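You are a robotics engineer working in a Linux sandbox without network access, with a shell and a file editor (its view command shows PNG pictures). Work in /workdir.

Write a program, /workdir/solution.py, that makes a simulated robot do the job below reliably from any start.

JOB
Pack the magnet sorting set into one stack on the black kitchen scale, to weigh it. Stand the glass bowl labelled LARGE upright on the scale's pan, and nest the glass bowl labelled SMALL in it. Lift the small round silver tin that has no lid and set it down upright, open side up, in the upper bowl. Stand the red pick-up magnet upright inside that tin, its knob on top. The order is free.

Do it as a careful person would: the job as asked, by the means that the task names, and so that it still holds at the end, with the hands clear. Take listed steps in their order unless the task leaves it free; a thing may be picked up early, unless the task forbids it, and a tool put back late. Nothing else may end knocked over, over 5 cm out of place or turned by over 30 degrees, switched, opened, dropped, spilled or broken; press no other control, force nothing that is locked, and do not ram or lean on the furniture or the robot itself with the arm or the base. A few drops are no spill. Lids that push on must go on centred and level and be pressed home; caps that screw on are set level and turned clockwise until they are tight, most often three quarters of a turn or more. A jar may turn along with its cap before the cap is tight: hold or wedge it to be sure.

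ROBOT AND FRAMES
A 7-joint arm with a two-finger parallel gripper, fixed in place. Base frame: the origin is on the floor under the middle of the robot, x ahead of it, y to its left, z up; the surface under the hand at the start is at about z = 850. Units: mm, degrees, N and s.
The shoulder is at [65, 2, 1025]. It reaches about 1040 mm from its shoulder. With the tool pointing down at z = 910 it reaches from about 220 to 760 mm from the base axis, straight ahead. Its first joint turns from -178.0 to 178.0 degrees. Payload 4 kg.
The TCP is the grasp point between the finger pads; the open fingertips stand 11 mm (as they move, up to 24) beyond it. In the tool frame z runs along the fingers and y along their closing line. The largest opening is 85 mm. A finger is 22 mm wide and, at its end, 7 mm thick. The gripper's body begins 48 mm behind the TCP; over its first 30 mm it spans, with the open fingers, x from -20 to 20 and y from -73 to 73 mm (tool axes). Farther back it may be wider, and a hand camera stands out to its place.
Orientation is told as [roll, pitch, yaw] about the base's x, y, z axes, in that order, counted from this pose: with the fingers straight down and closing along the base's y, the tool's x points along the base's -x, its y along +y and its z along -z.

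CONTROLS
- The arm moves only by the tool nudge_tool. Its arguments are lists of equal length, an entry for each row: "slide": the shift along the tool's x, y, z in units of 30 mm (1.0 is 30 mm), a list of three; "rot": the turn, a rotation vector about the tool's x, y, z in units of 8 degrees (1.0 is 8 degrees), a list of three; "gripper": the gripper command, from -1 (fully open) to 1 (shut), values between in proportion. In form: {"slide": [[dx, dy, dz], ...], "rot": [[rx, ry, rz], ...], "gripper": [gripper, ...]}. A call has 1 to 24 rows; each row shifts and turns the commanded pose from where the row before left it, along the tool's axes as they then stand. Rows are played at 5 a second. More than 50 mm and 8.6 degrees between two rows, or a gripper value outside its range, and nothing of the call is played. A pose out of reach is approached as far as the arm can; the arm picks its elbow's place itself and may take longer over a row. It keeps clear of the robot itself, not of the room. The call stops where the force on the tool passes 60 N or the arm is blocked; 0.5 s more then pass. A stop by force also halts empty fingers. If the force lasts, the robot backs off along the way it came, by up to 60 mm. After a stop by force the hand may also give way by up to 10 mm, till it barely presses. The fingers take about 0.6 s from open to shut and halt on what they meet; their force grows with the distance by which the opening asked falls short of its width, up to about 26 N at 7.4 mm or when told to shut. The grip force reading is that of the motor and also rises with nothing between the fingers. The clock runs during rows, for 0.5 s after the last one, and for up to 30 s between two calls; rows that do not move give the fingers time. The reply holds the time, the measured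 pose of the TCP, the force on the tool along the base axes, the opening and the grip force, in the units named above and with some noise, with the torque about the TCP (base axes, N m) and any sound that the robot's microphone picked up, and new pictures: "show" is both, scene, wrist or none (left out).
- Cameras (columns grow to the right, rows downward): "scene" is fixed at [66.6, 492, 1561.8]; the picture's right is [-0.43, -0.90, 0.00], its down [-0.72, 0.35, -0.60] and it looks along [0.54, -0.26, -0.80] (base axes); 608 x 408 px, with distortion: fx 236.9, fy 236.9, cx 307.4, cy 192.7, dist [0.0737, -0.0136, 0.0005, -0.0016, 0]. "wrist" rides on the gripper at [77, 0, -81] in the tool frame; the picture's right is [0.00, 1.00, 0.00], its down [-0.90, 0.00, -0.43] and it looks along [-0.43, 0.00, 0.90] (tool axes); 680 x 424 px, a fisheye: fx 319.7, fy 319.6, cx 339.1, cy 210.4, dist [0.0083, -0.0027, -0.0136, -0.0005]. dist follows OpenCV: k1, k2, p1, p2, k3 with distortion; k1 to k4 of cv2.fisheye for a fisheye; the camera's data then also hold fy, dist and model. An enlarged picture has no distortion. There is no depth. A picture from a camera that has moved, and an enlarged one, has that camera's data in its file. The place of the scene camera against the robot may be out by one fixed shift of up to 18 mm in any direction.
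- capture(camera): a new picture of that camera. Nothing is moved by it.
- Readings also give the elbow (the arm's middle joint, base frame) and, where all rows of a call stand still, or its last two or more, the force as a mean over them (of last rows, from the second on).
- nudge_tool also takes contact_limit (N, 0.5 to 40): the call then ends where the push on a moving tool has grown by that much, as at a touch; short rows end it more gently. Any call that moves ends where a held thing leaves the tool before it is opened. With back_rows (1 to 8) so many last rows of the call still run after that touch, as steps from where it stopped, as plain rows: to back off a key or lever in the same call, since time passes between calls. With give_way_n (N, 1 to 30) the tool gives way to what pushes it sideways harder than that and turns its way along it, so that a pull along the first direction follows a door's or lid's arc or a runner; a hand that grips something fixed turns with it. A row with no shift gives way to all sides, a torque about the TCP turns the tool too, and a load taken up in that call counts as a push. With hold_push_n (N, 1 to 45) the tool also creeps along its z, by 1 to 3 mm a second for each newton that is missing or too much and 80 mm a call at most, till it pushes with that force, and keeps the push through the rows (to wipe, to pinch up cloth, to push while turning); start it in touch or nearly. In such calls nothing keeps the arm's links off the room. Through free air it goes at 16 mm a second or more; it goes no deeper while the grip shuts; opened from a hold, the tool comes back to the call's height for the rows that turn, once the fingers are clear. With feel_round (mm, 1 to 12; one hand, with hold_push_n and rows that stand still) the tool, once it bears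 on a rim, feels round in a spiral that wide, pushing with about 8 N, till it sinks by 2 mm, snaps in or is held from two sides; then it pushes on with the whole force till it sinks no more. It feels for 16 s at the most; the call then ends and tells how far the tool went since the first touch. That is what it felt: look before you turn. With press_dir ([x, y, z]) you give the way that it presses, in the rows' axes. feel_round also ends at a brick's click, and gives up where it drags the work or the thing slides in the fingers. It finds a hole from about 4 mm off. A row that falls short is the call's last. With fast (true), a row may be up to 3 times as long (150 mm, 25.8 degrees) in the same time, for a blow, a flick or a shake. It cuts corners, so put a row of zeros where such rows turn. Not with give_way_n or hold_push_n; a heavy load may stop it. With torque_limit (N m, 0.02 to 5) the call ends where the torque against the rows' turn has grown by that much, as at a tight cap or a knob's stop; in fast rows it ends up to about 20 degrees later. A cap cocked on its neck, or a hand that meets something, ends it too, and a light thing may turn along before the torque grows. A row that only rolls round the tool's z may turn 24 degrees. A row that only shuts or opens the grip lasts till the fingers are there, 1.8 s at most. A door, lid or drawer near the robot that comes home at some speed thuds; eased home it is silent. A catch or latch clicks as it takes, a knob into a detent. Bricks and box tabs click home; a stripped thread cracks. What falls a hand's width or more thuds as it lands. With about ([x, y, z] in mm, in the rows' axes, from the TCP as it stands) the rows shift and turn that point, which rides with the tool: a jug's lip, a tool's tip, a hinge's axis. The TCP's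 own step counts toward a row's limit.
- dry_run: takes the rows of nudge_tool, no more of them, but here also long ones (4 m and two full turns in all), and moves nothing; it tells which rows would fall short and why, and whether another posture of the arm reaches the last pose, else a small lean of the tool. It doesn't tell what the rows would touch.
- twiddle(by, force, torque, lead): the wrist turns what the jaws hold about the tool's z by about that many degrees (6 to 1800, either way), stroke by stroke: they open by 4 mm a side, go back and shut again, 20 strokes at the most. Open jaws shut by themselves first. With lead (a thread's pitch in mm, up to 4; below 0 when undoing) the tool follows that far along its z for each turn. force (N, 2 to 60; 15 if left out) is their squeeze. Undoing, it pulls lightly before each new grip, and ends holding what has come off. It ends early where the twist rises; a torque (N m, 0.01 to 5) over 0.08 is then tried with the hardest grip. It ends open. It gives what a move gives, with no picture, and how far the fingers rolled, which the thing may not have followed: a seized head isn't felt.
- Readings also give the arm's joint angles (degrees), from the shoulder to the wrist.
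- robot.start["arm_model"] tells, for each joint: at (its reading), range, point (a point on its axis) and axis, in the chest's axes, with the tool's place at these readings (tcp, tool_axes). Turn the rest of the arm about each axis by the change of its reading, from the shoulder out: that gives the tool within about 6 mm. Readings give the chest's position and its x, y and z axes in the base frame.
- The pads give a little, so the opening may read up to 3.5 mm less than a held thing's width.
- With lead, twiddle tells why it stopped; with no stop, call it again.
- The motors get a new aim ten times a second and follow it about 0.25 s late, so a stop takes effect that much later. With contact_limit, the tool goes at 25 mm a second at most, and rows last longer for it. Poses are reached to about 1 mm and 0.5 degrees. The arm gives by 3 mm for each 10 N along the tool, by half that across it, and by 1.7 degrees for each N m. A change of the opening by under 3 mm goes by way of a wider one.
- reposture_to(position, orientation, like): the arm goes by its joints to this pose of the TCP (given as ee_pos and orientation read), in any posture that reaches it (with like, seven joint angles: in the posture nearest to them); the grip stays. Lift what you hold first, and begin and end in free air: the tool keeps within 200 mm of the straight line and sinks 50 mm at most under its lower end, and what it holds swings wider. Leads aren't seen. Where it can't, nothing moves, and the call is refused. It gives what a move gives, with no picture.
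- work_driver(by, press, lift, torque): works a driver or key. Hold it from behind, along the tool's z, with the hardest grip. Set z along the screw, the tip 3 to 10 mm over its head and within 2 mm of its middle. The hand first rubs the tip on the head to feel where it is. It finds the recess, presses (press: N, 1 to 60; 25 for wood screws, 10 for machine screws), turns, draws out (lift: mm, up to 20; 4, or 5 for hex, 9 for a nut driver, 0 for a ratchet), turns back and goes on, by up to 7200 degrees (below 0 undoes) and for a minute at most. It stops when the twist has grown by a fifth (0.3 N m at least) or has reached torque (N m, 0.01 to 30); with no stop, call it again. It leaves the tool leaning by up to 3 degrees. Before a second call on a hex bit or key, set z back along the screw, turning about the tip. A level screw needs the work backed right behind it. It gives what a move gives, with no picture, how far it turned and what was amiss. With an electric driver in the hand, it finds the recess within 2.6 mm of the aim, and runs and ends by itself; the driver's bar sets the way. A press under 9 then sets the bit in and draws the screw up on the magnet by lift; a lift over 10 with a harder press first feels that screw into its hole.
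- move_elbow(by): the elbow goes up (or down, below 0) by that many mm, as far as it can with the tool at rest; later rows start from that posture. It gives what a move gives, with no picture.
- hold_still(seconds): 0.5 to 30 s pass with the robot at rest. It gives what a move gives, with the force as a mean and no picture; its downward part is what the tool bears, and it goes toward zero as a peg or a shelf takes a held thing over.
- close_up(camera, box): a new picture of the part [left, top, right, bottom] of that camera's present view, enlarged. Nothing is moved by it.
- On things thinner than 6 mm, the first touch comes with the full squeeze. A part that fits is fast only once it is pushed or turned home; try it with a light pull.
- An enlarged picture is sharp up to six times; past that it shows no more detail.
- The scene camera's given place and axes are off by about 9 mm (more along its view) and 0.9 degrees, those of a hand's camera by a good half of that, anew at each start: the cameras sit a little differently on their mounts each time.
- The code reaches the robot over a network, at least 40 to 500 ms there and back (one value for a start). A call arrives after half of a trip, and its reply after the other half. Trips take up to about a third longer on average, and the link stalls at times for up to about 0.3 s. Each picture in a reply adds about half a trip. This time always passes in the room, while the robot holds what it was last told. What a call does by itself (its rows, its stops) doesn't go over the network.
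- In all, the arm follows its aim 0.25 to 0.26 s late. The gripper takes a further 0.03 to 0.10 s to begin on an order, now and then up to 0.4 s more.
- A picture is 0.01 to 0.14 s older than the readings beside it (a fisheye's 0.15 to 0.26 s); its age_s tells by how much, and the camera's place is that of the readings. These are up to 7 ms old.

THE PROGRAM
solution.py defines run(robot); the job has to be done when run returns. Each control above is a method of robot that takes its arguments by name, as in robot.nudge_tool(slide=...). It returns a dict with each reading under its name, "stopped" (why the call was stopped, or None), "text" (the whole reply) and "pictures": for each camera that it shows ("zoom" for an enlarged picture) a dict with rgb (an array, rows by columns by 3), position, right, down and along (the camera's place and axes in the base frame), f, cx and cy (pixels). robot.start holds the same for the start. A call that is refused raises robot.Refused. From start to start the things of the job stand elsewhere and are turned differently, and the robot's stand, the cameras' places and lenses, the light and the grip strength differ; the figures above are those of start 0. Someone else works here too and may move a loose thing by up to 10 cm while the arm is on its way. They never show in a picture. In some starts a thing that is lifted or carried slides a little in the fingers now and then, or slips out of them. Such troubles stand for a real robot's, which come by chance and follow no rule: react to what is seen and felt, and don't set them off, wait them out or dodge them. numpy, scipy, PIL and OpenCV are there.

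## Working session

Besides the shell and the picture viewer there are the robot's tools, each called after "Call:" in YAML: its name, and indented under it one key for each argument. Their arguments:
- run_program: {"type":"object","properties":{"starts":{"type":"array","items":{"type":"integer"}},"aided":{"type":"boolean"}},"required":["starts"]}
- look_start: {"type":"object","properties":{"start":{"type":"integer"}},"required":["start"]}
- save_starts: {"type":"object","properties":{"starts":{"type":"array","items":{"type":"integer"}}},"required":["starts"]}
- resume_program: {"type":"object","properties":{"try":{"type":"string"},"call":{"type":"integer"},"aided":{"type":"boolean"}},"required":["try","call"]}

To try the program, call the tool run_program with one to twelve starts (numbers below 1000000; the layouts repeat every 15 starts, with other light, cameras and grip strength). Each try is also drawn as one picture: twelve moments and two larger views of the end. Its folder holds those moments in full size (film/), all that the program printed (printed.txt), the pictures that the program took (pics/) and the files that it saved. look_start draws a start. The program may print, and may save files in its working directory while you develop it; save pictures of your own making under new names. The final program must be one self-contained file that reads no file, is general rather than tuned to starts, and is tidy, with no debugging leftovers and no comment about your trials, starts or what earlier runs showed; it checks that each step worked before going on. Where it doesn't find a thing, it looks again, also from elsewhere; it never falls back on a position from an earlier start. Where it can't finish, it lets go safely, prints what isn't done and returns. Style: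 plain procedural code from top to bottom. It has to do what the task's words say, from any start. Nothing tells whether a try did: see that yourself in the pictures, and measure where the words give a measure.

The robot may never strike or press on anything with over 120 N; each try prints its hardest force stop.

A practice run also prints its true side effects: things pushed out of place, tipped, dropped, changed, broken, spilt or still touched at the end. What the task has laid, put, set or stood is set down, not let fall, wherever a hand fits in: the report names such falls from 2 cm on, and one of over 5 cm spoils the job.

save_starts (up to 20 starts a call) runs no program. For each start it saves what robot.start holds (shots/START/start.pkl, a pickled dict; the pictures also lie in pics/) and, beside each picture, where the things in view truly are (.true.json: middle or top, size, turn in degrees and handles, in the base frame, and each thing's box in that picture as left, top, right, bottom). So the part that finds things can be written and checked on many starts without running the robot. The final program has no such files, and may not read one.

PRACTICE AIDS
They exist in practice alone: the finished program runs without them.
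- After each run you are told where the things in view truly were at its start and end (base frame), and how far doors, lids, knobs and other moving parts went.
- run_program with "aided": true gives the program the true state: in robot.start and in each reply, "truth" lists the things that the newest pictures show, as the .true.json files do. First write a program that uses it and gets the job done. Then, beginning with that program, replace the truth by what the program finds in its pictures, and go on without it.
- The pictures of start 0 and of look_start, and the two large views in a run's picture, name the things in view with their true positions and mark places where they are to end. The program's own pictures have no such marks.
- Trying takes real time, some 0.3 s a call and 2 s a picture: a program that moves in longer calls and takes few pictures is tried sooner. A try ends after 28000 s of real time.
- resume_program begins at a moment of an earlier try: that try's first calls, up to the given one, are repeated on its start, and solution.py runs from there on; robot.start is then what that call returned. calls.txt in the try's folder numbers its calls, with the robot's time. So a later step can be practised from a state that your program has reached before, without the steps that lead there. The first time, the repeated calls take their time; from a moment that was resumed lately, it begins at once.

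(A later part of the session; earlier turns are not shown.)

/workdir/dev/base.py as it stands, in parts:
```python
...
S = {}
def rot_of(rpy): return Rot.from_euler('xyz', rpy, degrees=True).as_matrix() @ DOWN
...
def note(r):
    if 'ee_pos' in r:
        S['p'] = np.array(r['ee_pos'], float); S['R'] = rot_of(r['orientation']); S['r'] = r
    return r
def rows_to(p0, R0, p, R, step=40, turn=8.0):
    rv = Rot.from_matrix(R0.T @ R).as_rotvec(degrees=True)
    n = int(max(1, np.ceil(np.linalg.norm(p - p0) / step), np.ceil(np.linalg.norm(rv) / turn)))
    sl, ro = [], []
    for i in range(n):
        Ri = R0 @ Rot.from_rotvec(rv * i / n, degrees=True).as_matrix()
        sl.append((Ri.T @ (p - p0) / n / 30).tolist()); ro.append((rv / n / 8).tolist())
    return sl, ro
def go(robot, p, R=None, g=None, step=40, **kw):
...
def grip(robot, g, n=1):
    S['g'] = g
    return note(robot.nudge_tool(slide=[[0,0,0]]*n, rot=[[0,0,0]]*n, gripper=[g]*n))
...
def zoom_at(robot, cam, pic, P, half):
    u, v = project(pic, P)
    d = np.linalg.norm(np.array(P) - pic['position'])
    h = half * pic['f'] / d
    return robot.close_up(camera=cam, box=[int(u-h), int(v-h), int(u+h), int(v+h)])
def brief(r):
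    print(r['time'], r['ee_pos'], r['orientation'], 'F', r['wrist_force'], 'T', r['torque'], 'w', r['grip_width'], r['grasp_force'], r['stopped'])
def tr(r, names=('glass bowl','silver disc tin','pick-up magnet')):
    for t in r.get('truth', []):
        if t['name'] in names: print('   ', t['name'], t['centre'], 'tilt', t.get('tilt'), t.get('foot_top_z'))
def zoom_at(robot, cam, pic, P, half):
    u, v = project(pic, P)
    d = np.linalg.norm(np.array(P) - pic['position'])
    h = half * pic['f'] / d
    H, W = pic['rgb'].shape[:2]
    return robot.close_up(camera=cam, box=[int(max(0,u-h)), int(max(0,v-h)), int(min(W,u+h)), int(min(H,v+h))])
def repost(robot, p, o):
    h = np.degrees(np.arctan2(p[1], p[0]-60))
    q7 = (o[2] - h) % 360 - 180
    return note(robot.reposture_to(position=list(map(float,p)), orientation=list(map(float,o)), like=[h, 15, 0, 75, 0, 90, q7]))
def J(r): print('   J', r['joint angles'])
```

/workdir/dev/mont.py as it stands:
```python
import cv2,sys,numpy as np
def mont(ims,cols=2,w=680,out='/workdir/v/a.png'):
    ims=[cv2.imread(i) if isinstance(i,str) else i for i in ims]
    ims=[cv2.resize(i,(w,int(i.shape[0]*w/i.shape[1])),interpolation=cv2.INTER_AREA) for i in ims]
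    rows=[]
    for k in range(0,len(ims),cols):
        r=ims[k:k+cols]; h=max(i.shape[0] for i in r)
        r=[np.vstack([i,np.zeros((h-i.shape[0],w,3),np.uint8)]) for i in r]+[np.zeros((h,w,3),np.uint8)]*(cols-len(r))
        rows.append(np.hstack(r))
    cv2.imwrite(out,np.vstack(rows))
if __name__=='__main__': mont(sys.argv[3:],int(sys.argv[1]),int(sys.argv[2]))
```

View /workdir/v/a.png

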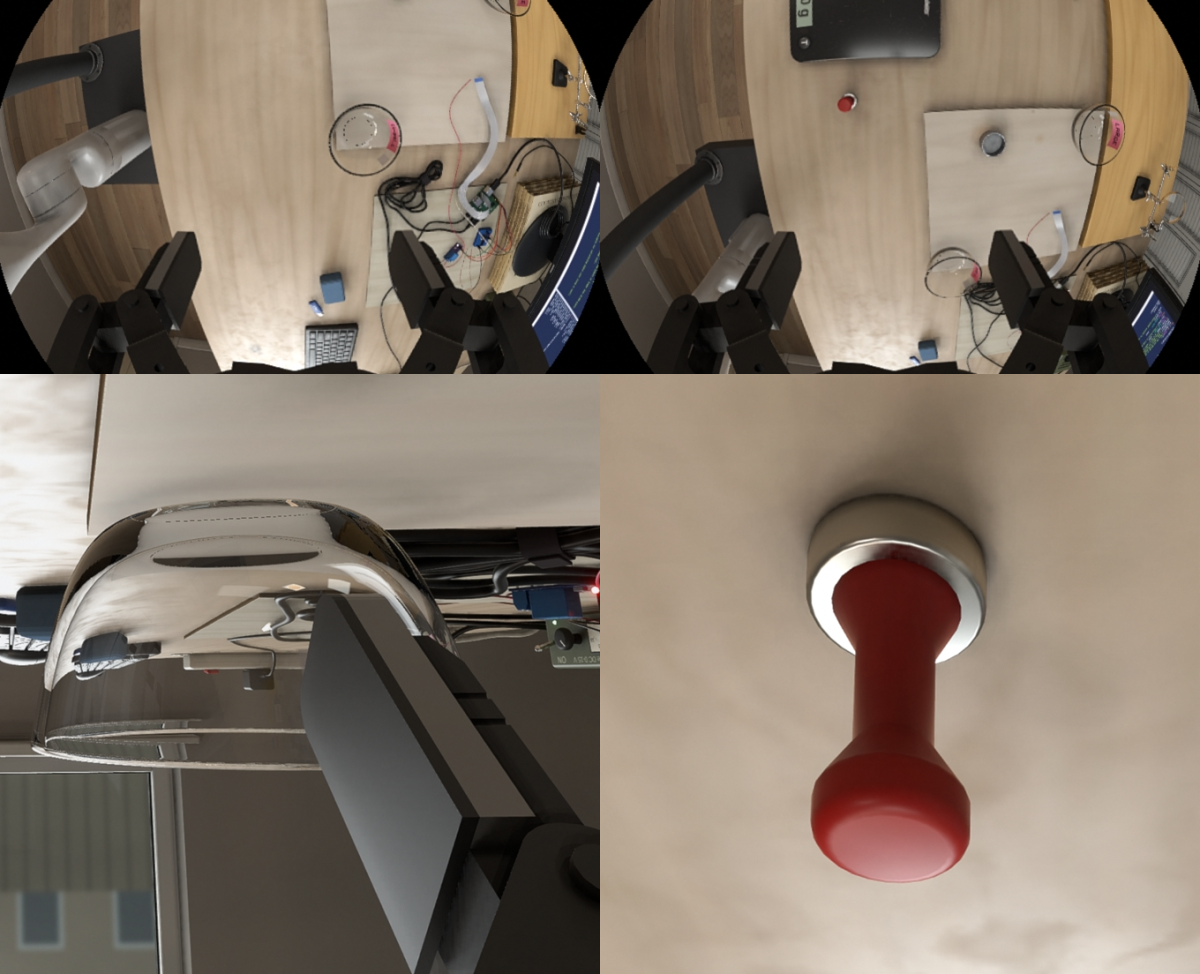

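```bash
cd /workdir; cat > dev/t1.py <<'EOF'
import json,numpy as np
def prof(f,pts,c):
    j=json.load(open(f)); C=np.array(j['position'])
    for u,v in pts:
        u*=680/600; v*=680/600
        d=np.array(j['along'])+np.array(j['right'])*(u-j['cx'])/j['f']+np.array(j['down'])*(v-j['cy'])/j['f']
        t=(np.array(c)-C[:2])@d[:2]/(d[:2]@d[:2]); P=C+t*d
        print(np.round([np.linalg.norm(P[:2]-c),P[2]],1))
    print(C)
prof('runs/003_start0/pics/014_zoom.json',[(x,y-374) for x,y in [(33,748),(37,735),(45,690),(53,655),(62,615),(75,578),(100,541),(130,517)]],[499,16])
prof('runs/003_start0/pics/019_zoom.json',[(x-600,y-374) for x,y in [(807,560),(988,560),(807,600),(987,600),(855,700),(935,700),(811,815),(970,815),(826,835),(958,835)]],[325,316])
EOF
python3 dev/t1.py
cat dev/base.py > solution.py; cat >> solution.py <<'EOF'
def mv(robot, p, R=None, g=None, step=40, **kw):
    p = np.array(p, float)
    if R is None: R = S['cR']
    if g is not None: S['g'] = g
    sl, ro = rows_to(S['cp'], S['cR'], p, R, step)
    r = note(robot.nudge_tool(slide=sl, rot=ro, gripper=[S['g']] * len(sl), **kw))
    S['cp'], S['cR'] = p, R
    print('err', np.round(S['p'] - p, 1), np.round(Rot.from_matrix(S['R'] @ R.T).as_rotvec(degrees=True), 2), end=' '); brief(r)
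    return r
def run(robot):
    note(robot.start); S['g'] = -1
    r = repost(robot, [400,50,1100], [0,0,-90]); brief(r); J(r)
    S['cp'], S['cR'] = np.array([400,50,1100.]), rot_of([0,0,-90])
    for k in range(3): mv(robot, [400,50,1100])
    for k in range(2):
        mv(robot, [400,350,1100]); mv(robot, [400,50,1100])
    for k in range(4): mv(robot, [400,50,1099-k])
    for k in range(4): mv(robot, [401+k,50,1096])
    mv(robot, [450,100,1000], rot_of([0,0,-20])); mv(robot, [450,100,1000], rot_of([0,0,-140]))
    mv(robot, [450,100,1000], rot_of([12,0,-90]))
    for g in [0, 0.5, 0.7, 1, 0.8, -1]:
        r = grip(robot, g); brief(r)
EOF
```

```text
[ 56. 916.]
[ 55. 913.]
[ 52.9 902.4]
[ 50.8 894. ]
[ 48.3 884.1]
[ 44.8 874.7]
[ 38.2 865.1]
[ 30.2 858.8]
[435.9 244.2 899. ]
[ 16.3 850.8]
[  8.6 846.4]
[ 16.  857.3]
[  8.5 853.2]
[  9.  871.5]
[  1.6 870. ]
[ 14.  890.1]
[  6.6 887.6]
[ 12.  892.6]
[  5.1 890.7]
[346.6 463.2 986.5]
```

Call:
run_program:
  starts: [0]
  aided: true

```text
start 0: the program ran to its end; ended at 44 s after 25 calls; force stops 0; side effects: none; picture: runs/004_start0/film.png
truly, at the start (base frame, mm): glass bowl middle [731.0, 290.0, 890.0], turned -90.0 degrees; kitchen scale pan top [368.0, 465.0, 868.0], turned -90.0 degrees; glass bowl middle [499.0, 16.0, 890.0], turned -90.0 degrees; silver disc tin middle [548.0, 254.0, 871.0], turned 61.0 degrees; pick-up magnet middle [325.0, 316.0, 872.0], turned -118.0 degrees; plywood base board middle [619.0, 155.0, 856.0], turned -85.0 degrees; tied cable bundle middle [607.0, -82.0, 861.0], turned -90.0 degrees
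truly, at the end (base frame, mm): glass bowl middle [731.0, 290.0, 890.0], turned -90.0 degrees; kitchen scale pan top [368.0, 465.0, 868.0], turned -90.0 degrees; glass bowl middle [499.0, 16.0, 890.0], turned -90.0 degrees; silver disc tin middle [548.0, 254.0, 871.0], turned 61.0 degrees; pick-up magnet middle [325.0, 316.0, 872.0], turned -118.0 degrees; plywood base board middle [619.0, 155.0, 856.0], turned -85.0 degrees; tied cable bundle middle [607.0, -82.0, 861.0], turned -90.0 degrees; bend of the ribbon cable middle [723.0, 89.0, 870.0], turned to 0.0 degrees (shut -80.0, open 80.0); bend of the ribbon cable middle [746.0, 30.0, 884.0], turned to 0.0 degrees (shut -80.0, open 80.0); bend of the ribbon cable middle [741.0, -25.0, 879.0], turned to 0.1 degrees (shut -80.0, open 80.0); bend of the ribbon cable middle [721.0, -73.0, 869.0], turned to 0.1 degrees (shut -80.0, open 80.0); red magnet lead middle [714.0, -105.0, 859.0]; bend of the ribbon cable middle [728.0, -112.0, 889.0], turned to -0.0 degrees (shut -80.0, open 80.0); video cable middle [663.0, -168.0, 862.0]; kitchen scale tare button middle [264.0, 410.0, 869.0], slid to -0.0 (shut 0.0, open 2.0); bend of the ribbon cable middle [763.0, -106.0, 898.0], turned to 0.0 degrees (shut -80.0, open 80.0)
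truly, parts that move: bend of the ribbon cable turns from -80 (shut) to 80 (open) degrees: 0 at the start, 0 to 0 on the way, 0 at the end; bend of the ribbon cable turns from -80 (shut) to 80 (open) degrees: 0 at the start, 0 to 0 on the way, 0 at the end; bend of the ribbon cable turns from -80 (shut) to 80 (open) degrees: 0.1 at the start, 0.1 to 0.1 on the way, 0.1 at the end; bend of the ribbon cable turns from -80 (shut) to 80 (open) degrees: 0.1 at the start, 0.1 to 0.1 on the way, 0.1 at the end; bend of the ribbon cable turns from -80 (shut) to 80 (open) degrees: -0 at the start, -0 to -0 on the way, -0 at the end; bend of the ribbon cable turns from -80 (shut) to 80 (open) degrees: 0 at the start, 0 to 0 on the way, 0 at the end; kitchen scale tare button slides from 0 (shut) to 2 (open) mm: -0 at the start, -0 to -0 on the way, -0 at the end; blue binder clip jaw turns from 0 (shut) to 38 (open) degrees: -0 at the start, -0 to -0 on the way, -0 at the end
-0.01, 0.02, -0.01] w 84.9 0.1 None
err [-1.1  1.7  1.5] [-0.   0.1  0.1] 17.6 [398.9, 351.7, 1101.5] [-0.1, 0.0, -89.9] F [0.7, 0.4, 0.6] T [-0.02, 0.03, -0.01] w 84.9 0.2 None
err [-2.8  0.4  0.3] [-0.   0.1  0.1] 20.6 [397.2, 50.4, 1100.3] [-0.1, 0.0, -89.9] F [0.5, 0.0, -0.2] T [-0.01, 0.02, 0.01] w 84.9 0.1 None
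err [-1.9 -0.2  1.2] [-0.   0.1  0.1] 21.5 [398.1, 49.8, 1100.2] [-0.1, 0.0, -89.9] F [-0.2, 0.3, 0.0] T [0.0, 0.0, 0.0] w 84.9 0.1 None
err [-1.9 -0.4  1.4] [-0.   0.1  0.1] 23.2 [398.1, 49.6, 1099.4] [-0.1, 0.0, -89.9] F [0.0, 1.2, -0.4] T [-0.02, 0.0, -0.01] w 84.9 0.1 None
err [-2.   0.  -0.2] [-0.   0.1  0.1] 24.1 [398.0, 50.0, 1096.8] [-0.1, 0.0, -89.9] F [-0.7, 0.7, 0.8] T [0.02, -0.01, 0.01] w 84.9 0.0 None
err [-1.8 -0.2 -0.9] [-0.   0.1  0.1] 25.0 [398.2, 49.8, 1095.1] [-0.1, 0.0, -89.9] F [0.5, -0.7, 0.6] T [0.02, 0.02, -0.02] w 84.9 0.1 None
err [-1.5 -0.8 -1.7] [-0.   0.1  0.1] 25.9 [399.5, 49.2, 1094.3] [-0.1, 0.0, -89.9] F [0.2, -0.5, 0.8] T [-0.01, 0.0, -0.02] w 84.9 0.1 None
err [-1.  -0.1 -1. ] [-0.   0.1  0.1] 26.8 [401.0, 49.9, 1095.0] [-0.1, 0.0, -89.9] F [-0.1, -0.3, 0.4] T [-0.03, 0.01, 0.01] w 84.9 0.0 None
err [-1.2 -0.9 -0.1] [-0.   0.1  0.1] 27.7 [401.8, 49.1, 1095.9] [-0.1, 0.0, -89.9] F [0.2, -0.5, 0.6] T [0.01, 0.0, 0.01] w 84.9 0.1 None
err [-0.7 -0.1 -0.3] [-0.   0.2  0.1] 28.6 [403.3, 49.9, 1095.7] [-0.2, 0.0, -89.9] F [-0.3, -0.1, -0.6] T [0.01, 0.01, -0.01] w 84.9 0.1 None
err [-0.4  0.5 -2. ] [ 0.16  0.15 -0.  ] 31.1 [449.6, 100.5, 998.0] [0.1, 0.2, -20.0] F [0.0, 1.1, -1.1] T [-0.03, 0.01, -0.01] w 84.9 0.0 None
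err [ 0.  -0.1 -0.4] [-0.13  0.15 -0.4 ] 34.8 [450.0, 99.9, 999.6] [0.0, -0.2, -140.4] F [0.0, 1.1, 0.5] T [0.01, -0.03, 0.01] w 84.9 0.1 None
err [0.2 0.4 0.3] [-0.2 -0.   0.4] 36.9 [450.2, 100.4, 1000.3] [12.0, -0.2, -89.6] F [0.5, 1.5, -0.9] T [-0.01, 0.04, -0.01] w 84.9 0.1 None
38.2 [450.0, 100.5, 1000.3] [12.0, -0.2, -89.7] F [0.2, 0.0, 0.4] T [0.02, 0.0, -0.01] w 43.2 0.0 None
39.4 [450.0, 100.5, 1000.3] [12.0, -0.2, -89.7] F [0.6, 0.0, 0.7] T [-0.01, 0.01, -0.01] w 21.4 0.0 None
40.5 [450.0, 100.5, 1000.3] [12.0, -0.2, -89.7] F [-0.8, 0.0, -0.2] T [0.01, 0.01, -0.02] w 13.0 0.0 None
41.6 [450.1, 100.5, 1000.3] [12.0, -0.2, -89.7] F [0.8, 0.2, -0.1] T [0.01, 0.02, -0.02] w 0.0 20.0 None
42.7 [450.0, 100.5, 1000.3] [12.0, -0.2, -89.7] F [0.9, 0.0, -0.6] T [0.01, -0.02, -0.03] w 8.1 0.0 None
44.2 [450.1, 100.5, 1000.3] [12.0, -0.2, -89.7] F [0.6, 0.1, -0.5] T [0.0, 0.01, -0.03] w 84.9 0.0 None
```

```bash
cd /workdir; cat runs/004_start0/printed.txt | cut -c1-150
```

```text
5.6 [400.4, 49.5, 1099.9] [-0.2, -0.1, -89.9] F [0.7, -0.1, -0.3] T [-0.04, 0.0, 0.0] w 84.9 0.0 None
   J [12.8, 4.3, 5.1, 92.1, -0.3, 83.8, 82.4]
err [ 0.3 -0.3  0. ] [-0.2  0.2  0.2] 6.5 [400.3, 49.7, 1100.0] [-0.2, -0.2, -89.8] F [-1.1, 0.0, 0.5] T [-0.01, 0.01, -0.06] w 84.9 0.1 None
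err [ 0.3 -0.3  0. ] [-0.2  0.2  0.2] 7.5 [400.3, 49.7, 1100.0] [-0.2, -0.2, -89.8] F [0.9, -0.4, -0.2] T [0.05, 0.0, 0.03] w 84.9 0.0 None
err [ 0.3 -0.3  0. ] [-0.2  0.2  0.2] 8.4 [400.3, 49.7, 1100.0] [-0.2, -0.2, -89.8] F [-0.4, 0.0, -0.1] T [0.0, -0.03, -0.02] w 84.9 0.1 None
err [2.  1.4 1.5] [-0.   0.1  0.1] 11.4 [402.0, 351.4, 1101.5] [-0.1, 0.0, -89.9] F [-0.5, -0.5, 0.4] T [-0.06, -0.03, 0.01] w 84.9 0.0 None
err [0.7 3.1 0.8] [-0.   0.1  0.1] 14.5 [400.7, 53.1, 1100.8] [-0.1, 0.0, -89.9] F [0.1, -0.9, 0.0] T [-0.01, 0.02, -0.01] w 84.9 0.1 None
err [-1.1  1.7  1.5] [-0.   0.1  0.1] 17.6 [398.9, 351.7, 1101.5] [-0.1, 0.0, -89.9] F [0.7, 0.4, 0.6] T [-0.02, 0.03, -0.01] w 84.9 0.2 None
err [-2.8  0.4  0.3] [-0.   0.1  0.1] 20.6 [397.2, 50.4, 1100.3] [-0.1, 0.0, -89.9] F [0.5, 0.0, -0.2] T [-0.01, 0.02, 0.01] w 84.9 0.1 None
err [-1.9 -0.2  1.2] [-0.   0.1  0.1] 21.5 [398.1, 49.8, 1100.2] [-0.1, 0.0, -89.9] F [-0.2, 0.3, 0.0] T [0.0, 0.0, 0.0] w 84.9 0.1 None
err [-1.9 -0.4  1.4] [-0.   0.1  0.1] 23.2 [398.1, 49.6, 1099.4] [-0.1, 0.0, -89.9] F [0.0, 1.2, -0.4] T [-0.02, 0.0, -0.01] w 84.9 0.1 None
err [-2.   0.  -0.2] [-0.   0.1  0.1] 24.1 [398.0, 50.0, 1096.8] [-0.1, 0.0, -89.9] F [-0.7, 0.7, 0.8] T [0.02, -0.01, 0.01] w 84.9 0.0 None
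err [-1.8 -0.2 -0.9] [-0.   0.1  0.1] 25.0 [398.2, 49.8, 1095.1] [-0.1, 0.0, -89.9] F [0.5, -0.7, 0.6] T [0.02, 0.02, -0.02] w 84.9 0.1 None
err [-1.5 -0.8 -1.7] [-0.   0.1  0.1] 25.9 [399.5, 49.2, 1094.3] [-0.1, 0.0, -89.9] F [0.2, -0.5, 0.8] T [-0.01, 0.0, -0.02] w 84.9 0.1 None
err [-1.  -0.1 -1. ] [-0.   0.1  0.1] 26.8 [401.0, 49.9, 1095.0] [-0.1, 0.0, -89.9] F [-0.1, -0.3, 0.4] T [-0.03, 0.01, 0.01] w 84.9 0.0 None
err [-1.2 -0.9 -0.1] [-0.   0.1  0.1] 27.7 [401.8, 49.1, 1095.9] [-0.1, 0.0, -89.9] F [0.2, -0.5, 0.6] T [0.01, 0.0, 0.01] w 84.9 0.1 None
err [-0.7 -0.1 -0.3] [-0.   0.2  0.1] 28.6 [403.3, 49.9, 1095.7] [-0.2, 0.0, -89.9] F [-0.3, -0.1, -0.6] T [0.01, 0.01, -0.01] w 84.9 0.1 None
err [-0.4  0.5 -2. ] [ 0.16  0.15 -0.  ] 31.1 [449.6, 100.5, 998.0] [0.1, 0.2, -20.0] F [0.0, 1.1, -1.1] T [-0.03, 0.01, -0.01] w 84.9 0.0 None
err [ 0.  -0.1 -0.4] [-0.13  0.15 -0.4 ] 34.8 [450.0, 99.9, 999.6] [0.0, -0.2, -140.4] F [0.0, 1.1, 0.5] T [0.01, -0.03, 0.01] w 84.9 0.1 None
err [0.2 0.4 0.3] [-0.2 -0.   0.4] 36.9 [450.2, 100.4, 1000.3] [12.0, -0.2, -89.6] F [0.5, 1.5, -0.9] T [-0.01, 0.04, -0.01] w 84.9 0.1 None
38.2 [450.0, 100.5, 1000.3] [12.0, -0.2, -89.7] F [0.2, 0.0, 0.4] T [0.02, 0.0, -0.01] w 43.2 0.0 None
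39.4 [450.0, 100.5, 1000.3] [12.0, -0.2, -89.7] F [0.6, 0.0, 0.7] T [-0.01, 0.01, -0.01] w 21.4 0.0 None
40.5 [450.0, 100.5, 1000.3] [12.0, -0.2, -89.7] F [-0.8, 0.0, -0.2] T [0.01, 0.01, -0.02] w 13.0 0.0 None
41.6 [450.1, 100.5, 1000.3] [12.0, -0.2, -89.7] F [0.8, 0.2, -0.1] T [0.01, 0.02, -0.02] w 0.0 20.0 None
42.7 [450.0, 100.5, 1000.3] [12.0, -0.2, -89.7] F [0.9, 0.0, -0.6] T [0.01, -0.02, -0.03] w 8.1 0.0 None
44.2 [450.1, 100.5, 1000.3] [12.0, -0.2, -89.7] F [0.6, 0.1, -0.5] T [0.0, 0.01, -0.03] w 84.9 0.0 None
```

```bash
cd /workdir; cat >> dev/base.py <<'EOF'
def goto(robot, p, R=None, tol=1.0, **kw):
    p = np.array(p, float)
    if R is None: R = S['R']
    r = go(robot, p, R, **kw)
    for k in range(2):
        if np.linalg.norm(S['p'] - p) < tol or r['stopped']: break
        r = go(robot, p, R)
    return r
def gw(w): return float(np.clip(1 - w / 42.7, -1, 1))
def weigh(robot, s=1.0):
    r = note(robot.hold_still(seconds=s)); brief(r); return r
def shot(robot, cam='wrist'):
    r = note(robot.capture(camera=cam)); tr(r); return r
EOF
cat dev/base.py > solution.py; cat >> solution.py <<'EOF'
def rim_pose(c, ztop, az, overlap, lean=13):
    u = np.array([np.cos(np.radians(az)), np.sin(np.radians(az)), 0])
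    R = rot_of([lean, 0, az - 90])
    rim = np.array([c[0], c[1], ztop]) - 50.8 * u
    return rim + R[:, 2] * (overlap - 24), R
def run(robot):
    note(robot.start); S['g'] = -1
    T = robot.start['truth']
    bowls = sorted([t['centre'] for t in T if t['name'] == 'glass bowl'])
    small, large = bowls
    pan = [t['top'] for t in T if t['name'] == 'kitchen scale pan'][0]
    tin = [t['centre'] for t in T if t['name'] == 'silver disc tin'][0]
    mag = [t['centre'] for t in T if t['name'] == 'pick-up magnet'][0]
    r = repost(robot, [450,150,1100], [0,0,-70]); brief(r); J(r)
    for c, ov, zt in [(large, 22, 868+56), (small, 12, 868+56+9)]:
        az = np.degrees(np.arctan2(c[1], c[0]-60))
        p, R = rim_pose(c, 918, az, ov)
        goto(robot, p + [0,0,60], R, g=gw(30)); weigh(robot); shot(robot)
        goto(robot, p, R); weigh(robot); shot(robot)
        brief(grip(robot, 1)); weigh(robot); shot(robot)
        go(robot, S['p'] + [0,0,20], R, step=10); weigh(robot); shot(robot)
        go(robot, S['p'] + [0,0,65], R); weigh(robot); shot(robot)
        az = 30
        p, R = rim_pose(pan, zt, az, ov)
        go(robot, [p[0], p[1], S['p'][2]], R); weigh(robot); shot(robot); shot(robot,'scene')
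        goto(robot, p + [0,0,25], R); weigh(robot); shot(robot)
        r = go(robot, p - [0,0,8], R, step=2, contact_limit=4); print(r['text']); weigh(robot); shot(robot)
        brief(grip(robot, gw(20))); weigh(robot); shot(robot)
        go(robot, S['p'] - R[:,2]*40, R); go(robot, S['p'] + [0,0,60], R); shot(robot)
    R = rot_of([0,0,-60])
    goto(robot, [tin[0], tin[1], 980], R, g=gw(58)); shot(robot)
    goto(robot, [tin[0], tin[1], 862+4+21], R); shot(robot)
    brief(grip(robot, 1)); weigh(robot)
    go(robot, [tin[0], tin[1], 985], R); shot(robot)
    goto(robot, [pan[0], pan[1], 985], R); shot(robot)
    goto(robot, [pan[0], pan[1], 930], R); shot(robot)
    r = go(robot, [pan[0], pan[1], 895], R, step=2, contact_limit=4); print(r['text']); weigh(robot); shot(robot)
    brief(grip(robot, gw(50))); shot(robot)
    go(robot, [pan[0], pan[1], 1000], R); shot(robot)
    goto(robot, [mag[0], mag[1], 1000], R, g=gw(50)); shot(robot)
    goto(robot, [mag[0], mag[1], 895-15+23], R); shot(robot)
    brief(grip(robot, 1)); weigh(robot)
    go(robot, [mag[0], mag[1], 1020], R); shot(robot)
    goto(robot, [pan[0], pan[1], 1020], R); shot(robot)
    goto(robot, [pan[0], pan[1], 975], R); weigh(robot); shot(robot)
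    r = go(robot, [pan[0], pan[1], 930], R, step=2, contact_limit=4); print(r['text']); weigh(robot); shot(robot)
    brief(grip(robot, gw(40))); shot(robot)
    go(robot, [pan[0], pan[1], 1050], R); shot(robot)
EOF
```

```text
(no output)
```

Call:
run_program:
  starts: [0]
  aided: true

```text
start 0: the program ran to its end; ended at 142 s after 124 calls; force stops 0; side effects: none; picture: runs/005_start0/film.png
truly, at the start (base frame, mm): glass bowl middle [731.0, 290.0, 890.0], turned -90.0 degrees; kitchen scale pan top [368.0, 465.0, 868.0], turned -90.0 degrees; glass bowl middle [499.0, 16.0, 890.0], turned -90.0 degrees; silver disc tin middle [548.0, 254.0, 871.0], turned 61.0 degrees; pick-up magnet middle [325.0, 316.0, 872.0], turned -118.0 degrees; plywood base board middle [619.0, 155.0, 856.0], turned -85.0 degrees; tied cable bundle middle [607.0, -82.0, 861.0], turned -90.0 degrees
truly, at the end (base frame, mm): glass bowl middle [368.0, 466.0, 896.0], turned -87.0 degrees; kitchen scale pan top [368.0, 465.0, 868.0], turned -90.0 degrees; glass bowl middle [368.0, 466.0, 910.0], turned -63.0 degrees; silver disc tin middle [372.0, 467.0, 897.0], turned 64.0 degrees; pick-up magnet middle [368.0, 466.0, 921.0], turned -118.0 degrees; kitchen scale middle [350.0, 465.0, 859.0], turned -90.0 degrees; kitchen scale tare button middle [264.0, 410.0, 869.0], slid to -0.0 (shut 0.0, open 2.0); blue binder clip jaw middle [683.0, 540.0, 856.0], turned to -0.0 degrees (shut 0.0, open 38.0); blue binder clip middle [683.0, 540.0, 854.0], turned -150.0 degrees; blue binder clip lever middle [692.0, 525.0, 855.0], turned to -0.0 degrees (shut 0.0, open 160.0); eraser middle [685.0, 645.0, 856.0], turned -82.0 degrees; cell tester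 test button middle [490.0, 844.0, 876.0], slid to -0.0 (shut 0.0, open 5.0); plywood base board middle [619.0, 155.0, 856.0], turned -85.0 degrees
truly, parts that move: bend of the ribbon cable turns from -80 (shut) to 80 (open) degrees: 0 at the start, 0 to 0 on the way, 0 at the end; bend of the ribbon cable turns from -80 (shut) to 80 (open) degrees: 0 at the start, 0 to 0 on the way, 0 at the end; kitchen scale tare button slides from 0 (shut) to 2 (open) mm: -0 at the start, -0 to -0 on the way, -0 at the end; bend of the ribbon cable turns from -80 (shut) to 80 (open) degrees: 0.1 at the start, 0.1 to 0.1 on the way, 0.1 at the end; bend of the ribbon cable turns from -80 (shut) to 80 (open) degrees: 0.1 at the start, 0.1 to 0.1 on the way, 0.1 at the end; bend of the ribbon cable turns from -80 (shut) to 80 (open) degrees: -0 at the start, -0 to -0 on the way, -0 at the end; left clip arm turns from -50 (shut) to 60 (open) degrees: -0 at the start, -0 to -0 on the way, -0 at the end; magnifier turns from -60 (shut) to 35 (open) degrees: 0 at the start, 0 to 0 on the way, 0 at the end
    glass bowl [368.0, 466.0, 896.0] tilt 0 [868.0, 924.0]
    glass bowl [368.0, 466.0, 911.0] tilt 0 [882.0, 939.0]
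    silver disc tin [373.0, 467.0, 897.0] tilt 0 [888.0, 907.0]
    pick-up magnet [325.0, 315.0, 989.0] tilt 1 [966.0, 1011.0]
    glass bowl [368.0, 466.0, 896.0] tilt 0 [868.0, 924.0]
    glass bowl [368.0, 466.0, 911.0] tilt 0 [882.0, 939.0]
    silver disc tin [373.0, 467.0, 897.0] tilt 0 [888.0, 907.0]
    pick-up magnet [368.0, 464.0, 990.0] tilt 1 [967.0, 1012.0]
132.6 [367.9, 465.6, 975.5] [0.0, 0.0, -60.0] F [0.3, -0.6, 0.0] T [0.02, 0.01, -0.02] w 20.8 25.7 None
    glass bowl [368.0, 466.0, 896.0] tilt 0 [868.0, 924.0]
    glass bowl [368.0, 466.0, 911.0] tilt 0 [882.0, 939.0]
    silver disc tin [373.0, 467.0, 897.0] tilt 0 [888.0, 907.0]
    pick-up magnet [368.0, 465.0, 945.0] tilt 1 [922.0, 968.0]
STOP stopped in row 15: the force on the tool changed by as much as was asked; the commanded pose now lies on the row's line, as far along as the tool got
time: 136.6
ee_pos: [368.1, 466.1, 951.0]
orientation: [0.0, 0.1, -60.0]
wrist_force: [-0.8, -0.2, 0.9]
torque: [0.03, -0.01, 0.02]
grip_width: 20.8
grasp_force: 25.9
joint angles: [52.7, 38.4, -7.0, 69.5, 4.5, 72.4, 60.4]
elbow: [220.1, 203.5, 1357.1]
joints allow a turn about the tool's z of: [270.0, -140.0]
chest position: [-0.0, 0.0, 1024.7]
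chest axes: [[1.0, 0.0, 0.0], [0.0, 1.0, 0.0], [0.0, 0.0, 1.0]]
stopped in row 15: the force on the tool changed by as much as was asked; the commanded pose now lies on the row's line, as far along as the tool got
138.3 [367.9, 466.1, 951.0] [0.0, 0.0, -60.0] F [0.8, -0.1, 0.8] T [-0.01, 0.0, 0.02] w 20.8 25.9 None
    glass bowl [368.0, 466.0, 896.0] tilt 0 [868.0, 924.0]
    glass bowl [368.0, 466.0, 910.0] tilt 0 [882.0, 939.0]
    silver disc tin [372.0, 467.0, 897.0] tilt 0 [888.0, 906.0]
    pick-up magnet [368.0, 466.0, 921.0] tilt 1 [898.0, 944.0]
139.7 [367.9, 466.1, 951.0] [0.0, 0.0, -60.0] F [0.6, -0.6, 0.6] T [-0.04, 0.01, -0.03] w 39.8 0.0 None
    glass bowl [368.0, 466.0, 896.0] tilt 0 [868.0, 924.0]
    glass bowl [368.0, 466.0, 910.0] tilt 0 [882.0, 939.0]
    silver disc tin [372.0, 467.0, 897.0] tilt 0 [888.0, 906.0]
    pick-up magnet [368.0, 466.0, 921.0] tilt 1 [898.0, 943.0]
    glass bowl [368.0, 466.0, 896.0] tilt 0 [868.0, 924.0]
    glass bowl [368.0, 466.0, 910.0] tilt 0 [882.0, 939.0]
    silver disc tin [372.0, 467.0, 897.0] tilt 0 [888.0, 906.0]
    pick-up magnet [368.0, 466.0, 921.0] tilt 1 [898.0, 943.0]
```

```bash
cd /workdir; cat > dev/uniq.py <<'EOF'
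import sys
last={}
for l in open(sys.argv[1]):
    if l.startswith('    ') and 'tilt' in l:
        if l in last: continue
        last[l]=1
    if l.startswith(('chest','elbow','joint','torque','grasp_f','orient','wrist_f','grip_w','ee_pos','time')): continue
    print(l.rstrip()[:200])
EOF
python3 dev/uniq.py runs/005_start0/printed.txt
```

```text
5.1 [449.9, 149.9, 1099.5] [0.2, -0.1, -69.8] F [0.8, -0.1, -0.3] T [-0.04, 0.0, 0.0] w 84.9 0.0 None
   J [20.1, 14.2, -1.0, 80.1, 0.3, 85.4, 89.0]
10.9 [684.8, 269.2, 980.9] [12.9, 0.1, -66.8] F [-0.9, 0.3, 0.0] T [0.0, -0.04, 0.0] w 29.5 0.0 None
    glass bowl [731.0, 290.0, 890.0] tilt 0 [862.0, 918.0]
    glass bowl [499.0, 16.0, 890.0] tilt 0 [862.0, 918.0]
    silver disc tin [548.0, 254.0, 871.0] tilt 0 [862.0, 881.0]
    pick-up magnet [325.0, 316.0, 872.0] tilt 0 [850.0, 895.0]
16.0 [685.2, 270.4, 921.0] [12.9, 0.1, -66.8] F [0.0, 1.2, -0.4] T [0.03, 0.02, 0.03] w 29.5 0.0 None
17.6 [684.8, 269.7, 921.1] [13.0, 0.1, -66.2] F [0.6, 0.5, 0.5] T [-0.01, -0.02, 0.02] w 5.0 24.8 None
19.3 [684.8, 269.7, 921.1] [13.0, 0.1, -66.2] F [-0.9, 0.0, -0.3] T [0.0, -0.03, 0.0] w 5.0 24.5 None
    glass bowl [731.0, 290.0, 890.0] tilt 0 [862.0, 919.0]
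22.5 [685.6, 270.2, 943.2] [13.0, -0.2, -66.8] F [-0.6, 0.2, -1.4] T [-0.04, 0.05, 0.02] w 5.0 24.3 None
    glass bowl [732.0, 290.0, 912.0] tilt 1 [883.0, 941.0]
25.7 [682.4, 269.5, 1009.9] [13.0, 0.1, -66.8] F [0.5, 0.1, -1.7] T [-0.02, 0.04, -0.01] w 5.0 24.2 None
    glass bowl [729.0, 290.0, 979.0] tilt 1 [949.0, 1008.0]
30.4 [324.6, 442.6, 1007.3] [13.0, 0.0, -60.1] F [0.0, 0.0, -1.0] T [-0.01, 0.05, -0.01] w 4.6 24.0 None
    glass bowl [368.0, 469.0, 974.0] tilt 1 [944.0, 1003.0]
35.6 [324.0, 439.3, 951.3] [12.8, 0.0, -59.6] F [0.7, 0.4, -1.0] T [-0.01, 0.07, -0.01] w 4.6 23.9 None
    glass bowl [367.0, 466.0, 918.0] tilt 1 [888.0, 947.0]
STOP stopped in row 15: the force on the tool changed by as much as was asked; the commanded pose now lies on the row's line, as far along as the tool got
stopped in row 15: the force on the tool changed by as much as was asked; the commanded pose now lies on the row's line, as far along as the tool got
41.3 [325.5, 438.8, 928.8] [13.5, -0.3, -60.1] F [0.8, 0.6, 0.1] T [0.0, -0.09, 0.03] w 4.6 23.5 None
    glass bowl [370.0, 465.0, 896.0] tilt 0 [868.0, 925.0]
42.8 [325.7, 438.7, 928.9] [13.3, 0.2, -60.1] F [0.9, 0.1, 0.5] T [-0.03, 0.01, 0.03] w 20.0 0.0 None
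44.5 [325.6, 438.7, 928.8] [13.2, 0.2, -60.1] F [-0.6, 0.2, 0.2] T [-0.01, 0.03, 0.01] w 20.0 0.0 None
    glass bowl [369.0, 465.0, 896.0] tilt 0 [868.0, 924.0]
53.0 [445.8, 14.3, 989.8] [13.2, -0.2, -87.7] F [0.0, -0.3, -0.5] T [-0.02, -0.04, -0.01] w 30.0 0.1 None
57.0 [445.6, 13.5, 929.6] [13.1, 0.1, -87.7] F [1.1, 0.3, -0.3] T [-0.02, -0.02, 0.01] w 30.0 0.1 None
58.6 [445.7, 13.6, 929.7] [13.2, 0.1, -87.6] F [1.0, 0.0, 0.4] T [-0.01, -0.03, 0.04] w 5.1 24.8 None
60.3 [445.7, 13.5, 929.7] [13.2, 0.1, -87.6] F [0.7, -0.2, 1.0] T [-0.02, -0.01, 0.04] w 5.1 23.9 None
    glass bowl [498.0, 16.0, 890.0] tilt 0 [862.0, 918.0]
63.4 [444.5, 12.7, 949.6] [12.8, -0.4, -88.1] F [-0.1, -0.1, -1.8] T [0.01, 0.09, 0.01] w 5.1 24.1 None
    glass bowl [497.0, 14.0, 909.0] tilt 1 [880.0, 939.0]
66.6 [443.8, 14.7, 1013.2] [12.9, 0.1, -88.1] F [-0.3, -1.0, -2.0] T [-0.02, 0.11, -0.01] w 5.1 23.7 None
    glass bowl [496.0, 17.0, 973.0] tilt 1 [944.0, 1002.0]
71.9 [320.6, 435.6, 1012.5] [13.3, 0.1, -59.8] F [-0.3, 0.6, -0.9] T [-0.06, 0.08, -0.03] w 5.1 24.1 None
    glass bowl [366.0, 462.0, 972.0] tilt 1 [943.0, 1001.0]
76.2 [322.1, 438.7, 969.1] [12.9, 0.0, -60.3] F [0.0, 0.8, -1.9] T [-0.06, 0.08, 0.0] w 5.1 24.3 None
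    glass bowl [367.0, 465.0, 929.0] tilt 1 [899.0, 958.0]
STOP stopped in row 13: the force on the tool changed by as much as was asked; the commanded pose now lies on the row's line, as far along as the tool got
stopped in row 13: the force on the tool changed by as much as was asked; the commanded pose now lies on the row's line, as far along as the tool got
81.5 [323.0, 439.2, 950.6] [13.1, 0.1, -60.0] F [-0.1, 0.2, -0.5] T [0.01, -0.04, 0.01] w 5.1 24.6 None
    glass bowl [368.0, 466.0, 896.0] tilt 0 [868.0, 925.0]
    glass bowl [368.0, 466.0, 911.0] tilt 0 [882.0, 939.0]
82.9 [323.4, 440.1, 950.7] [13.1, 0.1, -60.0] F [-0.5, 0.6, 0.0] T [-0.01, -0.01, 0.01] w 20.2 0.1 None
84.6 [323.4, 440.0, 950.7] [13.1, 0.1, -60.0] F [0.3, -0.7, -0.4] T [0.0, -0.01, 0.02] w 20.2 0.0 None
    glass bowl [368.0, 466.0, 896.0] tilt 0 [868.0, 924.0]
97.0 [548.6, 255.5, 887.0] [0.1, 0.1, -59.8] F [0.9, -0.5, -0.2] T [0.02, 0.01, 0.0] w 40.1 26.0 None
98.7 [548.6, 255.4, 887.0] [0.1, 0.1, -59.8] F [-0.9, -0.4, 0.1] T [-0.01, -0.01, -0.01] w 40.1 25.2 None
    silver disc tin [549.0, 255.0, 969.0] tilt 1 [960.0, 979.0]
    silver disc tin [369.0, 463.0, 970.0] tilt 1 [960.0, 979.0]
    silver disc tin [369.0, 464.0, 914.0] tilt 1 [904.0, 924.0]
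STOP stopped in row 9: the force on the tool changed by as much as was asked; the commanded pose now lies on the row's line, as far along as the tool got
stopped in row 9: the force on the tool changed by as much as was asked; the commanded pose now lies on the row's line, as far along as the tool got
111.3 [368.4, 466.1, 915.9] [0.0, 0.0, -60.0] F [0.1, 0.3, 0.1] T [0.01, -0.05, -0.02] w 39.6 24.8 None
    silver disc tin [369.0, 465.0, 901.0] tilt 1 [891.0, 910.0]
112.7 [368.5, 466.2, 916.9] [0.1, 0.0, -60.0] F [0.5, 0.4, 2.1] T [-0.01, -0.01, -0.02] w 49.4 0.0 None
    silver disc tin [373.0, 467.0, 897.0] tilt 0 [888.0, 907.0]
122.0 [325.8, 317.0, 903.2] [0.0, 0.0, -60.0] F [0.7, 0.1, 0.1] T [-0.01, 0.01, 0.05] w 20.8 25.8 None
123.7 [325.8, 317.0, 903.2] [0.0, 0.0, -60.0] F [-0.8, 0.2, 0.0] T [-0.03, 0.01, 0.01] w 20.8 26.0 None
    pick-up magnet [325.0, 315.0, 989.0] tilt 1 [966.0, 1011.0]
    pick-up magnet [368.0, 464.0, 990.0] tilt 1 [967.0, 1012.0]
132.6 [367.9, 465.6, 975.5] [0.0, 0.0, -60.0] F [0.3, -0.6, 0.0] T [0.02, 0.01, -0.02] w 20.8 25.7 None
    pick-up magnet [368.0, 465.0, 945.0] tilt 1 [922.0, 968.0]
STOP stopped in row 15: the force on the tool changed by as much as was asked; the commanded pose now lies on the row's line, as far along as the tool got
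stopped in row 15: the force on the tool changed by as much as was asked; the commanded pose now lies on the row's line, as far along as the tool got
138.3 [367.9, 466.1, 951.0] [0.0, 0.0, -60.0] F [0.8, -0.1, 0.8] T [-0.01, 0.0, 0.02] w 20.8 25.9 None
    glass bowl [368.0, 466.0, 910.0] tilt 0 [882.0, 939.0]
    silver disc tin [372.0, 467.0, 897.0] tilt 0 [888.0, 906.0]
    pick-up magnet [368.0, 466.0, 921.0] tilt 1 [898.0, 944.0]
139.7 [367.9, 466.1, 951.0] [0.0, 0.0, -60.0] F [0.6, -0.6, 0.6] T [-0.04, 0.01, -0.03] w 39.8 0.0 None
    pick-up magnet [368.0, 466.0, 921.0] tilt 1 [898.0, 943.0]
```

```bash
cd /workdir/runs/005_start0/pics; ls *wrist.png | tr '\n' ' '; python3 ../../../dev/mont.py 3 450 $(ls *wrist.png | sed -n '3p;4p;6p;7p;12p;14p;17p;18p;20p;24p;27p;29p;30p;34p;37p') 
```

```text
000_wrist.png 008_wrist.png 014_wrist.png 017_wrist.png 021_wrist.png 024_wrist.png 028_wrist.png 034_wrist.png 038_wrist.png 041_wrist.png 045_wrist.png 050_wrist.png 055_wrist.png 058_wrist.png 062_wrist.png 065_wrist.png 069_wrist.png 074_wrist.png 078_wrist.png 081_wrist.png 085_wrist.png 090_wrist.png 094_wrist.png 099_wrist.png 104_wrist.png 107_wrist.png 111_wrist.png 113_wrist.png 115_wrist.png 120_wrist.png 123_wrist.png 128_wrist.png 131_wrist.png 137_wrist.png 141_wrist.png 143_wrist.png 145_wrist.png 
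```

View /workdir/v/a.png

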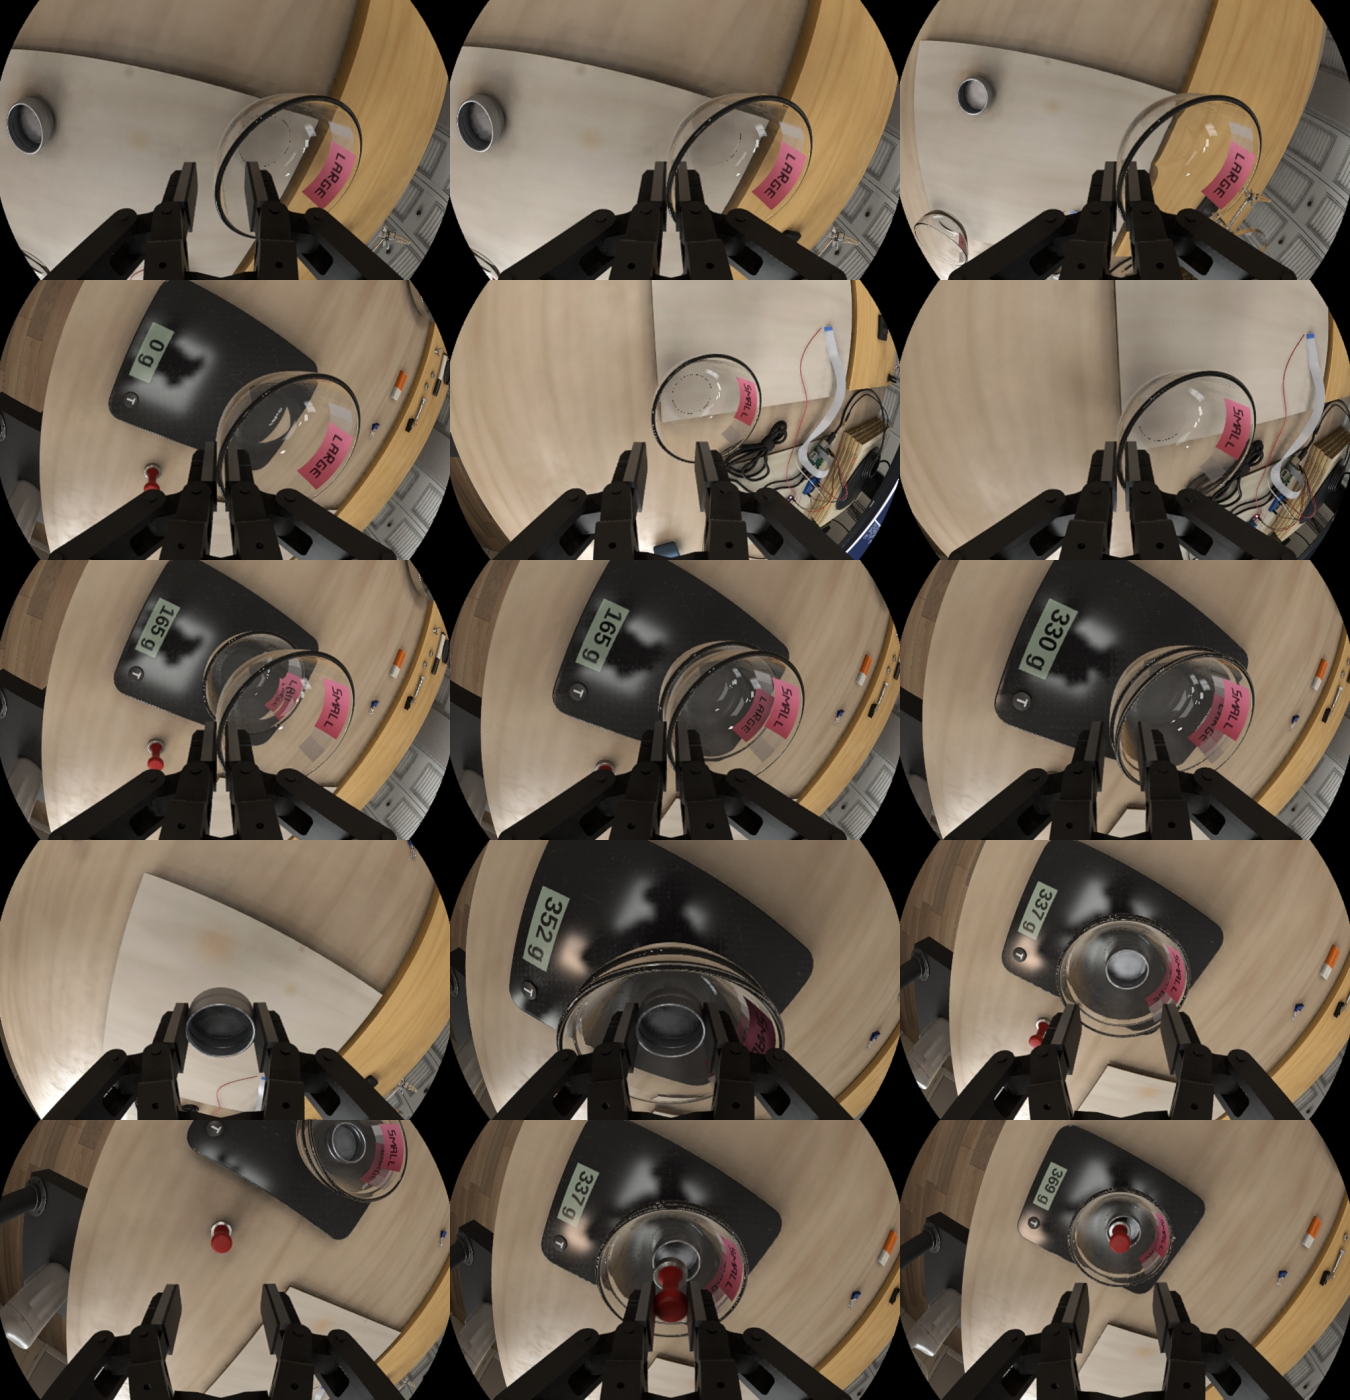

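```bash
cd /workdir; cat dev/base.py > solution.py; cat >> solution.py <<'EOF'
def run(robot):
    note(robot.start); S['g'] = -1
    T = robot.start['truth']
    tin = [t['centre'] for t in T if t['name'] == 'silver disc tin'][0]
    mag = [t['centre'] for t in T if t['name'] == 'pick-up magnet'][0]
    r = repost(robot, [450,250,1100], [0,0,-60]); brief(r); J(r)
    R = rot_of([0,0,-60])
    # fingertip length at several openings
    for w in [0, 21, 40, 60, 85]:
        goto(robot, [620, 220, 900], R, g=gw(w))
        r = go(robot, [620, 220, 865], R, step=2, contact_limit=3); brief(r)
    goto(robot, [620, 220, 1000], R)
    goto(robot, [mag[0], mag[1], 1000], R, g=gw(50))
    goto(robot, [mag[0], mag[1], 895-15+23], R)
    brief(grip(robot, 1))
    go(robot, [mag[0], mag[1], 960], R)
    for dx, dy in [(0,0),(2,0),(0,3),(-4,0),(0,-5)]:
        goto(robot, [tin[0]+dx, tin[1]+dy, 945], R); r = shot(robot)
        r = go(robot, [tin[0]+dx, tin[1]+dy, 905], R, step=2, contact_limit=4); brief(r); r = shot(robot)
        if dx == dy == 0: zoom_at(robot, 'wrist', r['pictures']['wrist'], tin, 40)
        go(robot, S['p'] + [0,0,30], R)
EOF
```

```text
(no output)
```

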